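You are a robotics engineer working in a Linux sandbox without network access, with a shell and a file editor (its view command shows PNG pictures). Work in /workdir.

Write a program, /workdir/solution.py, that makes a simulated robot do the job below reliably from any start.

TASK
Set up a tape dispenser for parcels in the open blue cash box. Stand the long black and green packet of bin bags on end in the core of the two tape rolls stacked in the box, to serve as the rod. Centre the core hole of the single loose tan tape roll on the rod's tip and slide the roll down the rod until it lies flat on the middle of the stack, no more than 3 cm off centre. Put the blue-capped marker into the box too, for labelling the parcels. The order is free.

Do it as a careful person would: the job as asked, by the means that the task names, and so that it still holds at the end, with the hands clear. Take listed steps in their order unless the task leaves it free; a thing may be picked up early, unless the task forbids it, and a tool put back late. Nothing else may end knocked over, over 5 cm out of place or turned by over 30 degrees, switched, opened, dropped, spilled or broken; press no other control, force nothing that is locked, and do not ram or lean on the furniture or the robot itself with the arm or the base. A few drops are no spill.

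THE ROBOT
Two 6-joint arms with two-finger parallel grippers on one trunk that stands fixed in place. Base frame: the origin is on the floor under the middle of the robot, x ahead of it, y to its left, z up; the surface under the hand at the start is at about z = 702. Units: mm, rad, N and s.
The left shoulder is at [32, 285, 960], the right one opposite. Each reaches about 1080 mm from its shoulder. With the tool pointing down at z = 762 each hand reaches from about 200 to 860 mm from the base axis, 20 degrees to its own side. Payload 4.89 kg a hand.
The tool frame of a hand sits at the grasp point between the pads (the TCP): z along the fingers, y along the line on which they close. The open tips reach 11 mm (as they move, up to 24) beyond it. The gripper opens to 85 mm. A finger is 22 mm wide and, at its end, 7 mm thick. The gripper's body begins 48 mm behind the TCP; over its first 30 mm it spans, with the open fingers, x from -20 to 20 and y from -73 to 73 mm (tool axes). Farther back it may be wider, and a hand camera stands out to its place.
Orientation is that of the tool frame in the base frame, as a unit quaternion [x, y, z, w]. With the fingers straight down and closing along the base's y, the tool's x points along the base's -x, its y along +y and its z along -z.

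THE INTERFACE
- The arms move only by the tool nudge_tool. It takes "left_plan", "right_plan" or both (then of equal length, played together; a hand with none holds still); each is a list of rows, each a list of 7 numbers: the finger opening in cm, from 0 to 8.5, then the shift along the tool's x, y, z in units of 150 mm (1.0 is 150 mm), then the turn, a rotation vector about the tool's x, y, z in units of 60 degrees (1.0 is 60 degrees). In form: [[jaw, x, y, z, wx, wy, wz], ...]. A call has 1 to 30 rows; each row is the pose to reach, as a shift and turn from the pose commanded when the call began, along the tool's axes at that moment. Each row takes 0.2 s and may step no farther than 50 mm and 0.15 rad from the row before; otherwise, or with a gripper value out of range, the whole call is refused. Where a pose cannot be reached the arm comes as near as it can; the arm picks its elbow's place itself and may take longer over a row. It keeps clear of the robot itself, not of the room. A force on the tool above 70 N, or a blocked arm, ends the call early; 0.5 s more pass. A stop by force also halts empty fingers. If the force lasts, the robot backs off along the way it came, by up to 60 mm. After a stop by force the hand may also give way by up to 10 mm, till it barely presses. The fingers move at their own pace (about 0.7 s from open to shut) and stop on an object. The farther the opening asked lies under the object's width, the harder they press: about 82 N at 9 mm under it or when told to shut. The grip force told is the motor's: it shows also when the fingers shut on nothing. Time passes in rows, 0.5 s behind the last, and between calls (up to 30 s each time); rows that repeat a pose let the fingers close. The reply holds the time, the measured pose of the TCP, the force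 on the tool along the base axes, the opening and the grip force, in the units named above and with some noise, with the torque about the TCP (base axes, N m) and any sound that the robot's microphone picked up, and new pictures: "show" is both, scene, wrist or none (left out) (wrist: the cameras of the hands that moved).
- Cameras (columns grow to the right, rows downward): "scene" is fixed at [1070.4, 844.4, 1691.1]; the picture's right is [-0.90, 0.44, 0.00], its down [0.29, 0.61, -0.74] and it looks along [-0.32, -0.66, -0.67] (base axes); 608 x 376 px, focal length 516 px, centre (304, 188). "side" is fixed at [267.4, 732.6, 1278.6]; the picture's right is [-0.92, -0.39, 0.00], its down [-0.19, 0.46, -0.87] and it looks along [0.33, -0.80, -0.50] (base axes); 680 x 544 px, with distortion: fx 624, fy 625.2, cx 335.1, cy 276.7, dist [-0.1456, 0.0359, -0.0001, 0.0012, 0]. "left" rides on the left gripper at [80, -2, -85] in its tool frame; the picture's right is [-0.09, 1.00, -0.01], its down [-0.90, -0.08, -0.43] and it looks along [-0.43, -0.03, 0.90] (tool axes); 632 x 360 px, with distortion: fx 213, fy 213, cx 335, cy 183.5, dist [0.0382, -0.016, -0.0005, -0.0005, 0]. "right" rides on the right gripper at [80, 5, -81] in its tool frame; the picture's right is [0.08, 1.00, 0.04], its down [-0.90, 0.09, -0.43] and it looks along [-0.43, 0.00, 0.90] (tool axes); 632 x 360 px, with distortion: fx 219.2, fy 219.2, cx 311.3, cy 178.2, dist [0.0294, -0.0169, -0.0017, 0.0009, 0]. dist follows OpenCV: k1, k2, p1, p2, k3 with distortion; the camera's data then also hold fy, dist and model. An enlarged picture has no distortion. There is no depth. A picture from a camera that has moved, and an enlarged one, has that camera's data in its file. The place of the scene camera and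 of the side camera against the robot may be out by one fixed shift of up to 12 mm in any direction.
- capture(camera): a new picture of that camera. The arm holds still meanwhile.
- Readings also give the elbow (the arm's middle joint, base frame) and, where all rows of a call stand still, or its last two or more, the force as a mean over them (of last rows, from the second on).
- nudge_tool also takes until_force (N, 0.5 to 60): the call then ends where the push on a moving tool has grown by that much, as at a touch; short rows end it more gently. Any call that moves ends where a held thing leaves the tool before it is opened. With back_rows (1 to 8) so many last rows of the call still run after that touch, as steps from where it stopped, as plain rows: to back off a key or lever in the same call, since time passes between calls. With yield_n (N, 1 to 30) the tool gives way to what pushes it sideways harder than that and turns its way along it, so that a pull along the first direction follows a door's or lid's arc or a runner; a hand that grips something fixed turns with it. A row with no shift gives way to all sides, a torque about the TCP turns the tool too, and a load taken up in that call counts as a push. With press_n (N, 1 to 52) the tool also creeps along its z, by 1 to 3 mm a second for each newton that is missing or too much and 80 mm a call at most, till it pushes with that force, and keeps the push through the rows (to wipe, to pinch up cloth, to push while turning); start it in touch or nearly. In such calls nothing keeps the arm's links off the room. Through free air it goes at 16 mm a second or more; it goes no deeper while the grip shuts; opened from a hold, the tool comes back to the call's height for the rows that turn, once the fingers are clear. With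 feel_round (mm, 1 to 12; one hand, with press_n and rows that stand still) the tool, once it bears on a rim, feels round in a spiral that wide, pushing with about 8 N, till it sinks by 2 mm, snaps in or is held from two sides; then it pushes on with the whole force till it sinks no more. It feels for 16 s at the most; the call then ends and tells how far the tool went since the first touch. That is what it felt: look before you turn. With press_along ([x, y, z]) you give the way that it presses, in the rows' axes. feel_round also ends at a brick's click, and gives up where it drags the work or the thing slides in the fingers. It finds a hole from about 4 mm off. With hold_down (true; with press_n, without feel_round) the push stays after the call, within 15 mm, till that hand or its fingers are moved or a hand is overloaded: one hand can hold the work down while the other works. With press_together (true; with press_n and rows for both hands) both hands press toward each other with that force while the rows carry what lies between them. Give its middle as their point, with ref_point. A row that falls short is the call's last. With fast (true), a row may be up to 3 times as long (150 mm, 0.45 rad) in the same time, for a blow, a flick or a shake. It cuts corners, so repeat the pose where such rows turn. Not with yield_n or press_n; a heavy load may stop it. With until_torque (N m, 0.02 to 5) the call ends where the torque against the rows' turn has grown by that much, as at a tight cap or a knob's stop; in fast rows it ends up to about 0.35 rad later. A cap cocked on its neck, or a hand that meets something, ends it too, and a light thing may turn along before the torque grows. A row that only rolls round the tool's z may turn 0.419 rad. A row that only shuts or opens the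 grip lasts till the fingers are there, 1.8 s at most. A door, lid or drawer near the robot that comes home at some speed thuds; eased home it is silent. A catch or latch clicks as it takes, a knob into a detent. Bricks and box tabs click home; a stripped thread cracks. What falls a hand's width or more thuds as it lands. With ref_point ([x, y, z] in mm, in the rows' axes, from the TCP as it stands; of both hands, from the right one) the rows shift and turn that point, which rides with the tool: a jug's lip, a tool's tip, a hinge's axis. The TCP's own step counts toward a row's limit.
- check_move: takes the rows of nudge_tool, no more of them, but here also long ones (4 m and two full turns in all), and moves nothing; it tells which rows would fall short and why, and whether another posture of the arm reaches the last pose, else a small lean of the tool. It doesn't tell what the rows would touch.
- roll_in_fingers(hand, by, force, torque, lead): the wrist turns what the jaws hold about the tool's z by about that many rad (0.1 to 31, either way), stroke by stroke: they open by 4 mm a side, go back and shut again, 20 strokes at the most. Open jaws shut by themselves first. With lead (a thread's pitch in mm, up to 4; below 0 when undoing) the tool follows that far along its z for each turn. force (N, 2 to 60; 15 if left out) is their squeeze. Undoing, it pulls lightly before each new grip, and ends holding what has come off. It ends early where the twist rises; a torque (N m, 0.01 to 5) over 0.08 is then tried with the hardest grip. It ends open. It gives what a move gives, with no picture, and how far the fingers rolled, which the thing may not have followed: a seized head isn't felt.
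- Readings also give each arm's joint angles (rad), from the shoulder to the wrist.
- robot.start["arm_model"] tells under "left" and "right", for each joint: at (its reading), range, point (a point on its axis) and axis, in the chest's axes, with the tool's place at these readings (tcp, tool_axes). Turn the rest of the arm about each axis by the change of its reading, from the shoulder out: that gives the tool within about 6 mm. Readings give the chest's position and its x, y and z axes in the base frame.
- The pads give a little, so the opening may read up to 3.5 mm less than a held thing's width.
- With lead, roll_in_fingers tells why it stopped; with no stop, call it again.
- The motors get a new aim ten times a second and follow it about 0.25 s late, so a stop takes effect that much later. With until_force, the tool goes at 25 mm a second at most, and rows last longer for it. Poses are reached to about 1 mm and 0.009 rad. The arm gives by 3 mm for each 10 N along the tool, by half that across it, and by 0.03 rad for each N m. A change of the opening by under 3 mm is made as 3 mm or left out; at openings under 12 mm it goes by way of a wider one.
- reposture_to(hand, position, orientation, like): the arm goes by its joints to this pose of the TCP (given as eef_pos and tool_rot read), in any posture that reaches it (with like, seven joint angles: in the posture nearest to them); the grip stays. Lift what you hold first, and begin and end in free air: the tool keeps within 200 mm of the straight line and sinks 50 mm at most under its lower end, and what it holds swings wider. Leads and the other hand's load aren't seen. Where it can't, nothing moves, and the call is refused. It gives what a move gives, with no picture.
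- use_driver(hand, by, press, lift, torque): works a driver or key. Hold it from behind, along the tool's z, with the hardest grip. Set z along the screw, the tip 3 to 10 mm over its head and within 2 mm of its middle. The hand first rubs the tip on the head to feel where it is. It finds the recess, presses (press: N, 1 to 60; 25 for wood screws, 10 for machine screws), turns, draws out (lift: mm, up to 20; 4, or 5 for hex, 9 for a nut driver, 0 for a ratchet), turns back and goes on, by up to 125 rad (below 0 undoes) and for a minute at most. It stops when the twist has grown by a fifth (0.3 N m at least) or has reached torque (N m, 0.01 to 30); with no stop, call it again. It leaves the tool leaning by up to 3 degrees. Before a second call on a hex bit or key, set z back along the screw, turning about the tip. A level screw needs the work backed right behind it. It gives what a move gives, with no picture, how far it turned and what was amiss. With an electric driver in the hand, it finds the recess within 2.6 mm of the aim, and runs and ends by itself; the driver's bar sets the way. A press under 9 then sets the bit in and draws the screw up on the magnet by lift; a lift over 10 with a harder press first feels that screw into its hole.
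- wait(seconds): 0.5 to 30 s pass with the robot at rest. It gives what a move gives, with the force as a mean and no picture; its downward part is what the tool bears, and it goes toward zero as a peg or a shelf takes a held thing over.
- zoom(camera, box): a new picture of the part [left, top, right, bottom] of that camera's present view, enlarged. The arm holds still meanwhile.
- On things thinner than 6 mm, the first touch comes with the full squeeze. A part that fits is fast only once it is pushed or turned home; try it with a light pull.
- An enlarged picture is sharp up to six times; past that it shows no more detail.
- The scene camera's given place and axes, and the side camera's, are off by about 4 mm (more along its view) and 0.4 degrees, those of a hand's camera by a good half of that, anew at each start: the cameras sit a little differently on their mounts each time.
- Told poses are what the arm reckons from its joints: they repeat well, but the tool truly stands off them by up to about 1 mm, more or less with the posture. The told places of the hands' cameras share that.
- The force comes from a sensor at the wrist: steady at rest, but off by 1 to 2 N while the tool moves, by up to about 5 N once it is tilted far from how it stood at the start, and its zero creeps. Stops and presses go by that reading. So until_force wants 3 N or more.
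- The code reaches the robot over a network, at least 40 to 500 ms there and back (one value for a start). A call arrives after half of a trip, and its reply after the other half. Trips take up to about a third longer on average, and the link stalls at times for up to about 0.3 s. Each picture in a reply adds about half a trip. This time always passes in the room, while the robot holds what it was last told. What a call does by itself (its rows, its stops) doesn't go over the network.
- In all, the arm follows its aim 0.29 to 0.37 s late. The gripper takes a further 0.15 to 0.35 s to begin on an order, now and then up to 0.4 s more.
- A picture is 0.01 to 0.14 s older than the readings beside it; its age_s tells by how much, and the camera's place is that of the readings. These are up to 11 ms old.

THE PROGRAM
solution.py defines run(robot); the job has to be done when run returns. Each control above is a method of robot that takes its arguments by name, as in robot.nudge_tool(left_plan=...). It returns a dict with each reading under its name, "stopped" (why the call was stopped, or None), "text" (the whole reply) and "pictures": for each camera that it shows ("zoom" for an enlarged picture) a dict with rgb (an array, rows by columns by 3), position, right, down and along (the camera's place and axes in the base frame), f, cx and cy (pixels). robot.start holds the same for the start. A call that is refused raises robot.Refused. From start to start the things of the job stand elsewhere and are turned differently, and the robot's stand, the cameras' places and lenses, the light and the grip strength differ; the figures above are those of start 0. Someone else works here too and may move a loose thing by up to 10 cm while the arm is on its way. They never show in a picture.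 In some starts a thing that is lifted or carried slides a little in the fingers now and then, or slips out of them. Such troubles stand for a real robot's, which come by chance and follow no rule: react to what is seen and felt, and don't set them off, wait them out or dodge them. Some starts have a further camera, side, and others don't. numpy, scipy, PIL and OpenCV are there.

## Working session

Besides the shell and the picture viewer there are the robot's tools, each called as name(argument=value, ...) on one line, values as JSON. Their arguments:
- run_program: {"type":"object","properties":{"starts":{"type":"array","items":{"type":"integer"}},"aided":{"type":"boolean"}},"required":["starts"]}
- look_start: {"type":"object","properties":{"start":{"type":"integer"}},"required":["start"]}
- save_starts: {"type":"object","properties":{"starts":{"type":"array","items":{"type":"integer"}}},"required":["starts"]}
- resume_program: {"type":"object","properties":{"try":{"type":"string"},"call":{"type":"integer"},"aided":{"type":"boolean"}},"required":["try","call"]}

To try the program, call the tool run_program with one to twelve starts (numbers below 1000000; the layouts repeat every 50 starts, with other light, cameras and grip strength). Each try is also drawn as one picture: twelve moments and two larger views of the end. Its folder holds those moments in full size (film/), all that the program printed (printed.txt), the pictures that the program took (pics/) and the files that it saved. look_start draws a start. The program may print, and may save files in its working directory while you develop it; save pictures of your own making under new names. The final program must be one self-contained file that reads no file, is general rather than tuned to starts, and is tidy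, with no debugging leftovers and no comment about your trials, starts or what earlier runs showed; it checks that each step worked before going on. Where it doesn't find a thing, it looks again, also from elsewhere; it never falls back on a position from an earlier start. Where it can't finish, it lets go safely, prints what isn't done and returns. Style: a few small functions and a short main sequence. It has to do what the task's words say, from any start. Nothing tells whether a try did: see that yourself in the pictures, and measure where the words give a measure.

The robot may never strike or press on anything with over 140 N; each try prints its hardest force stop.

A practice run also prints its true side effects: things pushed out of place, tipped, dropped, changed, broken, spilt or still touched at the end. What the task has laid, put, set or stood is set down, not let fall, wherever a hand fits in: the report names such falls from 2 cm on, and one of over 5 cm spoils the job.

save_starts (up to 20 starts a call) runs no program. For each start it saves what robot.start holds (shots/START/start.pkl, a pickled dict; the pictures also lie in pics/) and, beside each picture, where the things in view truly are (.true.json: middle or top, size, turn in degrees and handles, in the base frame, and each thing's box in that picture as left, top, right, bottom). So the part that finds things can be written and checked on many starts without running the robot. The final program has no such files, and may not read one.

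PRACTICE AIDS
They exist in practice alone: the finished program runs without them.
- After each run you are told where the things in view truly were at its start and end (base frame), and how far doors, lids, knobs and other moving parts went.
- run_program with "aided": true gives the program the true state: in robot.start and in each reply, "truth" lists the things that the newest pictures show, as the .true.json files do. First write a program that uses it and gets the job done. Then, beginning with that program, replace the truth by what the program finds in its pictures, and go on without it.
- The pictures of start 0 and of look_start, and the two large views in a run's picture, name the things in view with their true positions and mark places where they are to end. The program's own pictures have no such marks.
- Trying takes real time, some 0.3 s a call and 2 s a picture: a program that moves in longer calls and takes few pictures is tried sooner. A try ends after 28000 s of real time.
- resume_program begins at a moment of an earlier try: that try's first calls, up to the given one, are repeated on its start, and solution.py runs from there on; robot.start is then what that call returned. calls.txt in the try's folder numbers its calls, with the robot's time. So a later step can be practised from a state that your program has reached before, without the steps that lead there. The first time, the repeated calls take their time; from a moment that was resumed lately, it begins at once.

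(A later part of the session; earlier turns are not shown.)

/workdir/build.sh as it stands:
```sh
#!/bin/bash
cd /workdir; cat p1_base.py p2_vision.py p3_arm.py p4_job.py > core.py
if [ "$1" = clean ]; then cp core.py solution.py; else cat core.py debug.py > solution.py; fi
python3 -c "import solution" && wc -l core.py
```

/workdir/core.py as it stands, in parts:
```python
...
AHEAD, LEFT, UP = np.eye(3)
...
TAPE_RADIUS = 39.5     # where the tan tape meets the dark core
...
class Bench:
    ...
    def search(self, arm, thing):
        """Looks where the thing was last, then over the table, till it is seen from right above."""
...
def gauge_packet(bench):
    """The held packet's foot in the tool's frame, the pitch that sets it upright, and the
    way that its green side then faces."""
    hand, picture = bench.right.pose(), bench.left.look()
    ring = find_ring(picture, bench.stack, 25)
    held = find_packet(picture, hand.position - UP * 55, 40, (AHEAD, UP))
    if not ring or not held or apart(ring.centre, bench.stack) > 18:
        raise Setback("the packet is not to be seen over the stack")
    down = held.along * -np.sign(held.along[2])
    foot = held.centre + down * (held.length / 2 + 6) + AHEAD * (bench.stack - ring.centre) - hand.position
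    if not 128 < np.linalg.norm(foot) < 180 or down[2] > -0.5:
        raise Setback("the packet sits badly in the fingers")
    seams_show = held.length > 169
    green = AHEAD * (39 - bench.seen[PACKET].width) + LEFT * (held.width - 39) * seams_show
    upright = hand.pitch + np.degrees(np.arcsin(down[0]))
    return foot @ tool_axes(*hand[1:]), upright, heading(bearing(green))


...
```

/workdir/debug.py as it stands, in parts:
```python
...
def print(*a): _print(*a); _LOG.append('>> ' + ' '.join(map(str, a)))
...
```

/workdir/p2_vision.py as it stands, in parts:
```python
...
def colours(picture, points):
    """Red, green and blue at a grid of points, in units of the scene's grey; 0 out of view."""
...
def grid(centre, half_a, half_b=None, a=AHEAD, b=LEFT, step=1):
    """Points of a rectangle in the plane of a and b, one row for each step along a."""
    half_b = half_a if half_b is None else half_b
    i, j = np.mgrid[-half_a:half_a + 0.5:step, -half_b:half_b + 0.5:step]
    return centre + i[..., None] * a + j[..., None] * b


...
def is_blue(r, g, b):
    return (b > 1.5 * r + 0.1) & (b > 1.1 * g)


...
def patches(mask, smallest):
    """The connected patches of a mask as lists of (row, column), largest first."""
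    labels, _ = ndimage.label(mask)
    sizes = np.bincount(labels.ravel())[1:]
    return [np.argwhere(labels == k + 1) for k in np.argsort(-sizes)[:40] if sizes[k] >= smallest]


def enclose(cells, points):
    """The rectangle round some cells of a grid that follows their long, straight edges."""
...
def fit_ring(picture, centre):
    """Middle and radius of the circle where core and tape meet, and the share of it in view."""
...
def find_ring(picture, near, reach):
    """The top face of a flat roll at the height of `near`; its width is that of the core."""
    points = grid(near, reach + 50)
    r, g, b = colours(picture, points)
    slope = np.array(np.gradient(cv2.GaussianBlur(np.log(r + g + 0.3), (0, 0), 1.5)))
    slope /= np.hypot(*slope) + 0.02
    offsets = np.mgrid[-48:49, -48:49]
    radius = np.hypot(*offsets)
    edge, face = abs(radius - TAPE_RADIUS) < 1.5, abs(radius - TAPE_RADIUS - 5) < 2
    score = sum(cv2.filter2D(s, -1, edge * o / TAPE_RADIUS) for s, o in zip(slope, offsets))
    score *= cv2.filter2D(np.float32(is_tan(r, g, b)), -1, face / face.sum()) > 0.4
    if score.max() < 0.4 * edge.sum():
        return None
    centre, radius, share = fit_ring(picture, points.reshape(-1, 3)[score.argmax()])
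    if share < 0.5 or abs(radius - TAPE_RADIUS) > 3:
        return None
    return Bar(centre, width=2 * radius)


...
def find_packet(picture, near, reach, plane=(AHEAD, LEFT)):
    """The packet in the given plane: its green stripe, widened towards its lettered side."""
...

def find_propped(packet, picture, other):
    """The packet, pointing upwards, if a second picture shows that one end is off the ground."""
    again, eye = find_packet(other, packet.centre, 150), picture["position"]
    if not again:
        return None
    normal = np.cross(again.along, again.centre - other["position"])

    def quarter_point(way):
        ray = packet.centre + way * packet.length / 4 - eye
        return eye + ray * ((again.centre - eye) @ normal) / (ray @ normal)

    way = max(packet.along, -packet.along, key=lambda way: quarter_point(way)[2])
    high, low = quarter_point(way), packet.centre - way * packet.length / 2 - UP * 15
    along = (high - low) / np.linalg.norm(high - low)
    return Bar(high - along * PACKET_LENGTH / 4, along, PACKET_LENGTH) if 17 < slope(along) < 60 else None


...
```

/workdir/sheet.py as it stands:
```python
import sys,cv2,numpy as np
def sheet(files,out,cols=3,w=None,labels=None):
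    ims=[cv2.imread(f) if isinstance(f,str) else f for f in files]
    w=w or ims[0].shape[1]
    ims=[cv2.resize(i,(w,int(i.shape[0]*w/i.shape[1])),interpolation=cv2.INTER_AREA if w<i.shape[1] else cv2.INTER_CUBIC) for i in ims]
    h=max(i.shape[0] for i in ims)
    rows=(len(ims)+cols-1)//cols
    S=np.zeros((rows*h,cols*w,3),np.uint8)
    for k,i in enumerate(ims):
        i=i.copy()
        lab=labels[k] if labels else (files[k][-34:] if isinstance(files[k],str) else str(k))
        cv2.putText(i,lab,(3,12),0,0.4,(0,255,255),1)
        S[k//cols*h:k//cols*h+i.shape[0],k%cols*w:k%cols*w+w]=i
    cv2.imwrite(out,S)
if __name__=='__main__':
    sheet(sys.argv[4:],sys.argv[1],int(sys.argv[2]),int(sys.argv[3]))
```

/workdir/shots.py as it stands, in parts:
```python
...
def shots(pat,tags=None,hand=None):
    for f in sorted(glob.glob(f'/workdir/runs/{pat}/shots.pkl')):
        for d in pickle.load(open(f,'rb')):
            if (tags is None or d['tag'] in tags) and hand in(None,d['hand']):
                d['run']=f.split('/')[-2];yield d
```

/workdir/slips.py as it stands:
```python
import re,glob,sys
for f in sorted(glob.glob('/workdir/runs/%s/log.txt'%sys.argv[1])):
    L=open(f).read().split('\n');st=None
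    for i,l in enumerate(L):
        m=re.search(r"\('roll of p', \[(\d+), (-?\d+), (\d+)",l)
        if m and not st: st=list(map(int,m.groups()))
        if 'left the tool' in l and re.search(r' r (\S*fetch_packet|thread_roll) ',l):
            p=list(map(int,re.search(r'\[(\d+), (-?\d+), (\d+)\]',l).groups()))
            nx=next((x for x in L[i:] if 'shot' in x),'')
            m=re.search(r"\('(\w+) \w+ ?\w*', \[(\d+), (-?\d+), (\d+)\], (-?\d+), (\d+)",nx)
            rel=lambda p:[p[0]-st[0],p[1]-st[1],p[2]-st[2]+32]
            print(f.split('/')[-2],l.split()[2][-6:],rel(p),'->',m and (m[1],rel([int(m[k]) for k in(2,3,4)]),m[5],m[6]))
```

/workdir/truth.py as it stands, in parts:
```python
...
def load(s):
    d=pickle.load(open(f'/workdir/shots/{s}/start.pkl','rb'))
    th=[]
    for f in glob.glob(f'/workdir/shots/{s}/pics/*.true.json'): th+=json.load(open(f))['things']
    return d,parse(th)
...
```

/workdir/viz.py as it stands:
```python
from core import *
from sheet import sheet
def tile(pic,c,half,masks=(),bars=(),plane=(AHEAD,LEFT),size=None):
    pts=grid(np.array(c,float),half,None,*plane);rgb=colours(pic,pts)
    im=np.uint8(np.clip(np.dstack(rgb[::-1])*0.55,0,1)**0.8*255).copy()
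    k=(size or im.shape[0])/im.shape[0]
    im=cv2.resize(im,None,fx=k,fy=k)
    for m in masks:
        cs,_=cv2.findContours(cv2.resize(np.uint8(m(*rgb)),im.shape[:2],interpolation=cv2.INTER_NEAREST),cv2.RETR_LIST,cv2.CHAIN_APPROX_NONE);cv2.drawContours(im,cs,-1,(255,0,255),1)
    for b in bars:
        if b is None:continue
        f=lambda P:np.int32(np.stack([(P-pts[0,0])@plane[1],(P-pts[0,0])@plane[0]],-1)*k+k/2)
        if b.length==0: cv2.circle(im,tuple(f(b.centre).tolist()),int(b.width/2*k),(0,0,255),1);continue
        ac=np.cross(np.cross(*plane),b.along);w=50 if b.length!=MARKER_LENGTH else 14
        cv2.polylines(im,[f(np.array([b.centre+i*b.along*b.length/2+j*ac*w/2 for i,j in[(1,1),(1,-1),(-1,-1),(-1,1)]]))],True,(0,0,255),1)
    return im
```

```bash
cd /workdir; cp core.py core_027.py; grep -n "thread_roll\|>>\|spare" runs/027_start63/log.txt | grep -v "search\|rod_stands\|approach" | cut -c1-230 | tail -16; python3 slips.py 'runs/02[4-7]_start*' | cut -c1-170
```

```text
147:339.7 r thread_roll/take/creep [717, -495, 759] y-90 p-0 r-0 o14.4 g72 F[0, 0, -2] 
148:341.4 r thread_roll/rise [717, -495, 818] y-90 p-0 r-0 o14.4 g71 F[0, -1, -2] 
149:343.3 r thread_roll [708, -405, 817] y-90 p-0 r0 o0.0 g56 F[0, 0, 0] stopped in row 6 (right hand): the held thing left the tool; the commanded pose is now the
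150:>> Setback: the load slipped out of the fingers
154:  shot 37 [('spare rol', [758, -465, 726], 81, 0)] | find_ring None
168:390.0 r thread_roll/take/creep [717, -460, 754] y-90 p-0 r0 o40.8 g0 F[0, 0, 0] 
170:392.7 r thread_roll/take/grip/set_jaw [717, -460, 754] y-90 p0 r0 o14.4 g72 F[0, 0, 0] 
171:393.9 r thread_roll/take/creep [717, -461, 759] y-90 p-0 r-0 o14.4 g72 F[0, 0, -2] 
172:395.7 r thread_roll/rise [716, -461, 818] y-90 p-0 r-0 o14.4 g71 F[0, 0, -3] 
173:399.6 r thread_roll [673, -90, 816] y-90 p0 r0 o14.4 g72 F[0, 0, -2] 
174:402.4 r thread_roll/rise [673, -90, 967] y-90 p0 r0 o14.4 g71 F[0, 0, -2] 
175:404.6 r thread_roll [690, 82, 966] y-90 p-0 r0 o0.0 g47 F[0, 0, 0] stopped in row 7 (right hand): the held thing left the tool; the commanded pose is now the
176:>> Setback: the load slipped out of the fingers
180:  shot 44 [('roll of b', [719, 133, 790], 178, 94), ('spare rol', [726, 34, 771], 84, 32), ('spare rol', [726, 143, 787], 90, 0)] | find_ring None
210:>> Giving up: the roll is nowhere to be seen
211:>> Not done: the roll does not lie on the stack.
```

```bash
cd /workdir && python3 -c "
from PIL import Image
im=Image.open('runs/027_start63/film.png');im.crop((0,600,1280,1000)).save('my/show.png')"
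```

```text
(no output)
```

View /workdir/my/show.png

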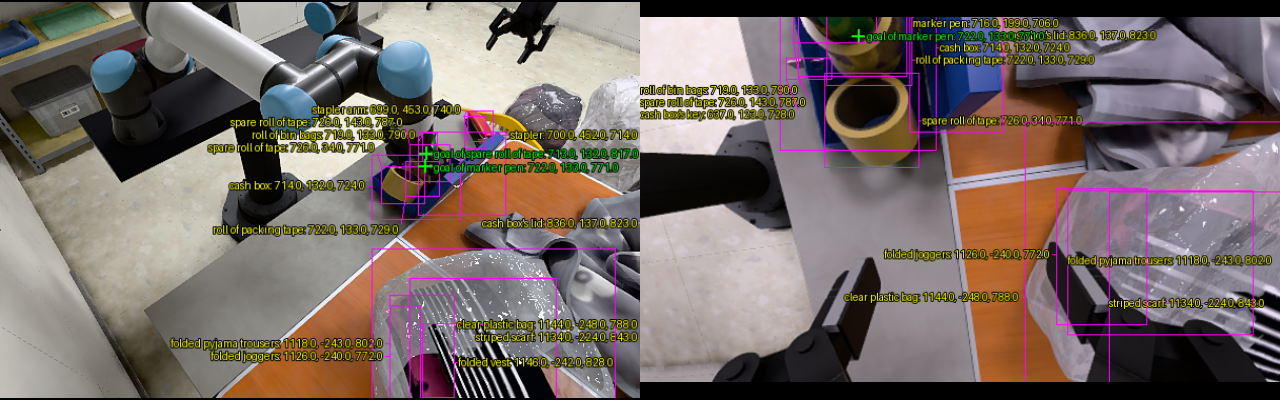

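```bash
cd /workdir && cat > slips2.py <<'E'
import glob,re,collections
n=0;C=collections.Counter()
for f in sorted(glob.glob('runs/01[3457]_start*/log.txt')+glob.glob('runs/02[04-9]_start*/log.txt')+glob.glob('runs/03*_start*/log.txt')):
    L=open(f).read().split('\n');n+=1
    for i,l in enumerate(L):
        if l.startswith('>>') and 'slipped' in l:
            p=L[i-1].split();tag=p[2];m=re.search(r'\[.*?\] y\S+ p\S+',L[i-1]).group(0)
            C[tag]+=1
            if 'roll' in tag.split('/')[0]:
                nxt=next((re.findall(r"\('spare rol'[^)]*\)",x) for x in L[i:] if "'spare rol'" in x),None)
                print(f[5:16],tag,m,nxt)
print(n,C)
E
python3 slips2.py | cut -c1-400
```

```text
013_start11 thread_roll [637, -354, 778] y-90 p0 ["('spare rol', [670, -451, 725], -148, 0)"]
013_start4/ thread_roll [632, -3, 776] y-90 p-0 ["('spare rol', [688, -38, 724], 107, 0)"]
015_start17 thread_roll/rise [638, -166, 940] y-90 p-0 ["('spare rol', [688, -165, 737], 165, 0)"]
015_start18 thread_roll [685, -332, 813] y-90 p-0 ["('spare rol', [711, -430, 724], -19, 0)"]
015_start18 thread_roll [691, -198, 814] y-90 p-0 ["('spare rol', [729, -180, 724], -19, 0)"]
017_start22 thread_roll [666, -226, 816] y-90 p-0 ["('spare rol', [705, -296, 728], -10, 0)"]
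017_start22 thread_roll/rise [666, -295, 817] y-90 p0 ["('spare rol', [712, -295, 728], -12, 0)"]
017_start23 thread_roll/rise [605, -198, 922] y-90 p0 ["('spare rol', [653, -196, 720], 119, 0)"]
024_start20 thread_roll [607, -231, 823] y-90 p-0 ["('spare rol', [642, -324, 735], 177, 0)"]
024_start20 thread_roll/rise [590, -134, 961] y-90 p0 ["('spare rol', [656, -178, 735], -167, 0)"]
024_start20 thread_roll/rise [591, -134, 957] y-90 p-0 ["('spare rol', [641, -174, 735], 179, 0)"]
026_start51 thread_roll [605, -112, 968] y-90 p-0 ["('spare rol', [640, -181, 727], 19, 0)"]
026_start63 thread_roll [684, -176, 820] y-90 p-0 ["('spare rol', [745, -206, 726], 65, 0)"]
026_start63 thread_roll/rise [703, -203, 822] y-90 p-0 ["('spare rol', [748, -202, 726], 69, 0)"]
026_start64 thread_roll/rise [671, -120, 968] y-90 p0 ["('spare rol', [743, -87, 728], 144, 0)"]
027_start52 thread_roll [612, -137, 807] y-90 p-0 ["('spare rol', [649, -180, 720], -34, 0)"]
027_start63 thread_roll [708, -405, 817] y-90 p-0 ["('spare rol', [758, -465, 726], 81, 0)"]
027_start63 thread_roll [690, 82, 966] y-90 p-0 ["('spare rol', [726, 34, 771], 84, 32)", "('spare rol', [726, 143, 787], 90, 0)"]
027_start67 thread_roll/rise [691, -357, 830] y-90 p-0 ["('spare rol', [699, -351, 737], 171, 0)"]
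76 Counter({'stand_rod/fetch_packet/stand_by/rise': 33, 'stand_rod/fetch_packet': 24, 'thread_roll': 11, 'stand_rod/fetch_packet/stand_by': 9, 'thread_roll/rise': 8, 'stow_marker/rise': 6, 'stand_rod/rise': 4, 'stand_rod/stand_by': 4, 'free_hands/put_back': 4, 'recover': 2, 'recover/rise': 1})
```

```bash
cd /workdir && grep -h -B3 "sits badly" runs/027_start60/log.txt | cut -c1-250; grep -h "fetch_packet/pick/take/grip\|slipped\|left the tool" runs/027_start60/log.txt runs/027_start52/log.txt | cut -c1-140; grep -h -A2 "fetch_packet \[.*p-62" runs/027_start52/log.txt | cut -c1-250
```

```text
146.3 r stand_rod/fetch_packet [711, -169, 952] y-0 p-35 r-0 o50.8 g21 F[1, 1, -3] 
149.2 r stand_rod/fetch_packet [716, 61, 991] y0 p-62 r0 o50.8 g21 F[2, 1, -3] 
  shot 24 [('roll of b', [727, 62, 942], -4, 92)] | find_ring [718.1, 60.8, 811.1] a0 z0.00 l0 w76.2 | find_packet [713.9, 61.2, 970.7] a180 z0.92 l118 w7.8
>> Setback: the packet sits badly in the fingers
--
208.1 r stand_rod/fetch_packet [712, -169, 952] y0 p-35 r-0 o50.8 g21 F[1, 1, -3] 
210.8 r stand_rod/fetch_packet [716, 61, 993] y-0 p-62 r0 o50.8 g20 F[2, 1, -3] 
  shot 30 [('roll of b', [727, 62, 943], 0, 91)] | find_ring [717.9, 60.5, 811.1] a0 z0.00 l0 w76.6 | find_packet [714.1, 60.8, 975.0] a180 z0.91 l111 w10.4
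>> Setback: the packet sits badly in the fingers
94.0 r stand_rod/fetch_packet/pick/take/grip/set_jaw [607, -421, 724] y-88 p28 r0 o47.6 g21 F[0, 1, 2] 
102.5 r stand_rod/fetch_packet/stand_by [682, -258, 812] y-25 p28 r0 o35.2 g0 F[-2, -1, 2] stopped in row 14 (right hand): the held thing le
>> Setback: the load slipped out of the fingers
136.1 r stand_rod/fetch_packet/pick/take/grip/set_jaw [678, -266, 725] y-40 p28 r-0 o51.2 g21 F[0, -1, 2] 
197.9 r stand_rod/fetch_packet/pick/take/grip/set_jaw [678, -264, 725] y-40 p28 r-0 o50.8 g21 F[-1, 0, 3] 
260.0 r stand_rod/fetch_packet/pick/take/grip/set_jaw [679, -262, 725] y-40 p28 r0 o51.2 g21 F[-1, -1, 2] 
269.4 r stand_rod/fetch_packet [708, -181, 934] y0 p-27 r0 o34.8 g0 F[1, 1, -1] stopped in row 12 (right hand): the held thing left the tool
>> Setback: the load slipped out of the fingers
301.7 r stand_rod/fetch_packet/pick/take/grip/set_jaw [686, -330, 724] y-32 p28 r-0 o50.8 g21 F[-1, -1, 2] 
313.7 r stand_rod/fetch_packet [714, -44, 973] y0 p-50 r-0 o34.8 g0 F[1, 1, -2] stopped in row 6 (right hand): the held thing left the tool;
>> Setback: the load slipped out of the fingers
344.5 r stand_rod/fetch_packet/pick/take/grip/set_jaw [811, -169, 724] y-17 p28 r0 o48.0 g22 F[-2, 0, 2] 
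352.1 r stand_rod/fetch_packet [685, -248, 828] y-0 p21 r-0 o35.2 g0 F[-1, -1, 0] stopped in row 4 (right hand): the held thing left the too
>> Setback: the load slipped out of the fingers
384.6 r stand_rod/fetch_packet/pick/take/grip/set_jaw [683, -252, 724] y-1 p28 r-0 o47.6 g21 F[-1, -2, 2] 
387.1 r stand_rod/fetch_packet/stand_by/rise [684, -251, 812] y-1 p28 r-0 o35.2 g0 F[-1, -1, 1] stopped in row 5 (right hand): the held thin
>> Setback: the load slipped out of the fingers
417.1 r stand_rod/fetch_packet/pick/take/grip/set_jaw [684, -249, 725] y-1 p28 r-0 o47.6 g20 F[-1, -1, 2] 
87.7 r stand_rod/fetch_packet/pick/take/grip/set_jaw [678, -239, 724] y2 p28 r0 o47.6 g31 F[-1, -1, 0] 
175.3 r thread_roll [612, -137, 807] y-90 p-0 r-0 o0.0 g22 F[1, 0, 0] stopped in row 17 (right hand): the held thing left the tool; the comm
>> Setback: the load slipped out of the fingers
99.3 r stand_rod/fetch_packet [658, 109, 990] y-0 p-62 r-0 o47.6 g30 F[3, 5, 1] 
  shot 17 [('roll of b', [665, 109, 937], 129, 90)] | find_ring [667.9, 119.8, 810.5] a0 z0.00 l0 w73.4 | find_packet [663.3, 109.0, 927.1] a0 z1.00 l156 w27.1
100.4 r stand_rod [661, 107, 973] y0 p-62 r0 o47.6 g32 F[3, 5, 1] 
```

```bash
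cd /workdir && cat > ev10.py <<'E'
import pickle,glob,sys
from viz import *
ims=[];lab=[]
for arg in sys.argv[1:]:
    r,ks=arg.split(':');S=pickle.load(open(f'runs/{r}/shots.pkl','rb'))
    for k in ks.split(','):
        d=S[int(k)]
        for name,a in d['calls']:
            if name not in('find_packet','find_ring'):continue
            b=globals()[name](d['pic'],*a)
            ims.append(tile(d['pic'],a[0],110,[is_green] if name=='find_packet' else [],[b],a[2] if len(a)>2 else (AHEAD,LEFT),260));lab.append(r+' '+k)
sheet(ims,'my/show.png',min(5,len(ims)),labels=lab)
E
python3 ev10.py 027_start60:20,24 027_start52:17; grep -n "shot 20 " runs/027_start60/log.txt | cut -c1-200
```

```text
69:  shot 20  | find_packet [639.7, -233.5, 718.1] a140 z0.00 l187 w32.4
```

View /workdir/my/show.png

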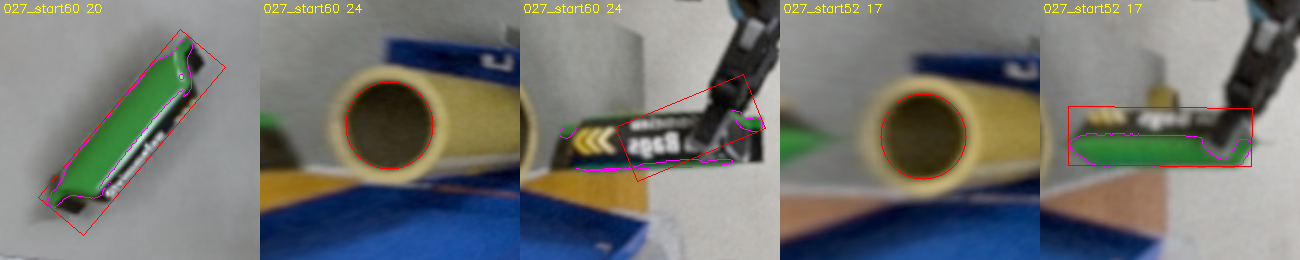

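```bash
cd /workdir && cat > ev11.py <<'E'
import pickle,glob,sys,os
from viz import *
if not os.path.exists('my/gauge.pkl'):
    G=[]
    for f in sorted(glob.glob('runs/01[3457]_start*/shots.pkl')+glob.glob('runs/02[04-9]_start*/shots.pkl')):
        for d in pickle.load(open(f,'rb')):
            c=dict(d.get('calls',[]))
            if 'find_packet' in c and len(c['find_packet'])>2 and 'find_ring' in c: G.append((f[5:16],d))
    pickle.dump(G,open('my/gauge.pkl','wb'))
G=pickle.load(open('my/gauge.pkl','rb'))
def dark(r,g,b): return (r<0.4)&~is_blue(r,g,b)
def find_dark(picture,grip):
    points=grid(grip-UP*95,70,65,AHEAD,UP)
    body=patches(ndimage.binary_opening(dark(*colours(picture,points))),2000)
    return enclose(body[0],points) if body else None
ims=[];lab=[];R=[];W=[]
for n,d in G:
    c=dict(d['calls']);grip=c['find_packet'][0]+UP*55
    a=find_packet(d['pic'],*c['find_packet']);b=find_dark(d['pic'],grip)
    ring=fit_ring(d['pic'],c['find_ring'][0]);r=find_ring(d['pic'],*c['find_ring']);W.append(round(r.width) if r else n)
    def foot(h,e):
        dn=h.along*-np.sign(h.along[2]);f=h.centre+dn*(h.length/2+e)-grip;return np.array([f[0],f[2],np.degrees(np.arcsin(dn[0]))])
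    diff=foot(b,0)-foot(a,6) if a and b else np.full(3,99.)
    R.append(diff)
    if abs(diff[0])>5 or abs(diff[1])>12 or abs(diff[2])>4:
        ims.append(tile(d['pic'],grip-UP*75,100,[dark],[b],(AHEAD,UP),180));lab.append(n[4:]+' %d'%(a.width if a else 0))
R=np.array(R);print(len(G),len(ims),np.median(R,0),np.percentile(abs(R-np.median(R,0)),68,axis=0));print(sorted(map(str,W)))
sheet(ims[:21],'my/show.png',7,labels=lab[:21])
E
python3 ev11.py
```

```text
91 53 [4.12779979 6.91170201 0.51588311] [4.53782683 2.41194575 0.96978298]
['014_start19', '014_start19', '014_start19', '014_start19', '014_start19', '014_start19', '014_start19', '014_start19', '014_start19', '026_start52', '026_start52', '026_start52', '026_start52', '026_start52', '026_start52', '026_start52', '026_start52', '026_start52', '026_start52', '73', '74', '74', '75', '75', '76', '76', '76', '76', '76', '76', '76', '76', '76', '76', '76', '76', '76', '76', '76', '77', '77', '77', '77', '77', '77', '77', '77', '77', '77', '77', '77', '77', '77', '77', '77', '77', '77', '77', '77', '77', '77', '77', '77', '77', '77', '77', '77', '77', '78', '78', '78', '78', '78', '78', '78', '78', '78', '78', '78', '78', '78', '79', '79', '79', '79', '79', '79', '79', '79', '80', '80']
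```

View /workdir/my/show.png

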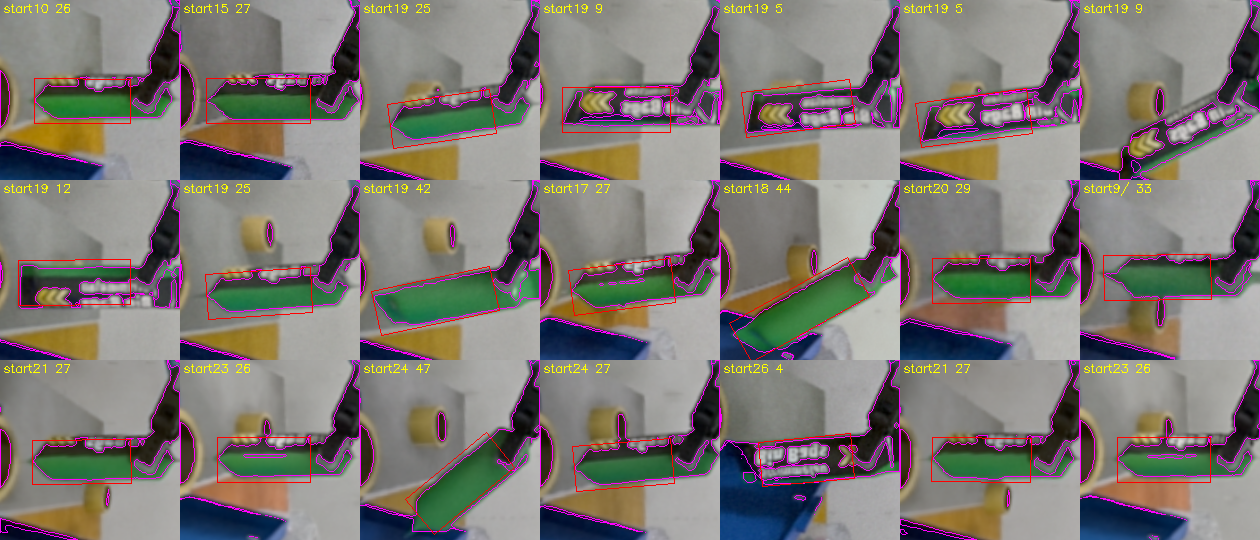

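```bash
cd /workdir && cat > ed.py <<'E'
def sub(f,*pairs):
    s=open(f).read()
    for a,b in pairs:
        assert s.count(a)==1,(f,a)
        s=s.replace(a,b)
    open(f,'w').write(s)
E
python3 - <<'E'
from ed import sub
sub('p2_vision.py',
('abs(radius - TAPE_RADIUS) > 3:','abs(radius - TAPE_RADIUS) > 4.5:'),
('''def find_propped(''','''def find_held(picture, grip):
    """The packet hanging from the fingers; where it shows no green stripe, by its dark outline."""
    held = find_packet(picture, grip - UP * 55, 40, (AHEAD, UP))
    if held and held.width > 15:
        return held
    points = grid(grip - UP * 95, 70, 65, AHEAD, UP)
    r, g, b = colours(picture, points)
    dark = patches(ndimage.binary_opening((r < 0.4) & ~is_blue(r, g, b)), 2000)
    return enclose(dark[0], points)._replace(width=0) if dark else None


def find_propped('''))
sub('p4_job.py',
('''    ring = find_ring(picture, bench.stack, 25)
    held = find_packet(picture, hand.position - UP * 55, 40, (AHEAD, UP))
''','''    ring, held = find_ring(picture, bench.stack, 25), find_held(picture, hand.position)
'''),
('seams_show = held.length > 169','seams_show = held.length > 169 or held.width == 0'))
E
./build.sh; cat > ev12.py <<'E'
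import pickle
from core import *
for n,d in pickle.load(open('my/gauge.pkl','rb')):
    c=dict(d['calls']);grip=c['find_packet'][0]+UP*55;h=find_held(d['pic'],grip);r=find_ring(d['pic'],*c['find_ring'])
    t=next(x for x in d['truth'] if x['name'].startswith('roll of bin'))
    if h is None or h.width<22:
        dn=h.along*-np.sign(h.along[2]);f=h.centre+dn*(h.length/2+6);tc=np.array(t['centre'])
        x=f[0]+(tc[2]-f[2])*dn[0]/dn[2]
        top=max((np.array(x['centre']) for x in d['truth'] if x['name'].startswith('spare')),key=lambda c:c[2])
        print(n,h.width,round(np.linalg.norm(f-grip)),round(np.degrees(np.arcsin(dn[0])),1),t['tilt'],'xerr',round(x-tc[0],1),'ringerr',r and round(r.centre[0]-top[0],1))
E
python3 ev12.py
```

```text
791 core.py
014_start13 15.190091412247767 142 -0.7 90 xerr -1.3 ringerr -1.8
014_start19 0 158 -0.1 92 xerr 4.2 ringerr -2.4
014_start19 0 157 7.2 94 xerr -5.1 ringerr -2.4
014_start19 0 165 7.3 93 xerr 1.4 ringerr -2.5Traceback (most recent call last):
  File "/workdir/ev12.py", line 7, in <module>
    dn=h.along*-np.sign(h.along[2]);f=h.centre+dn*(h.length/2+6);tc=np.array(t['centre'])
       ^^^^^^^
AttributeError: 'NoneType' object has no attribute 'along'
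```

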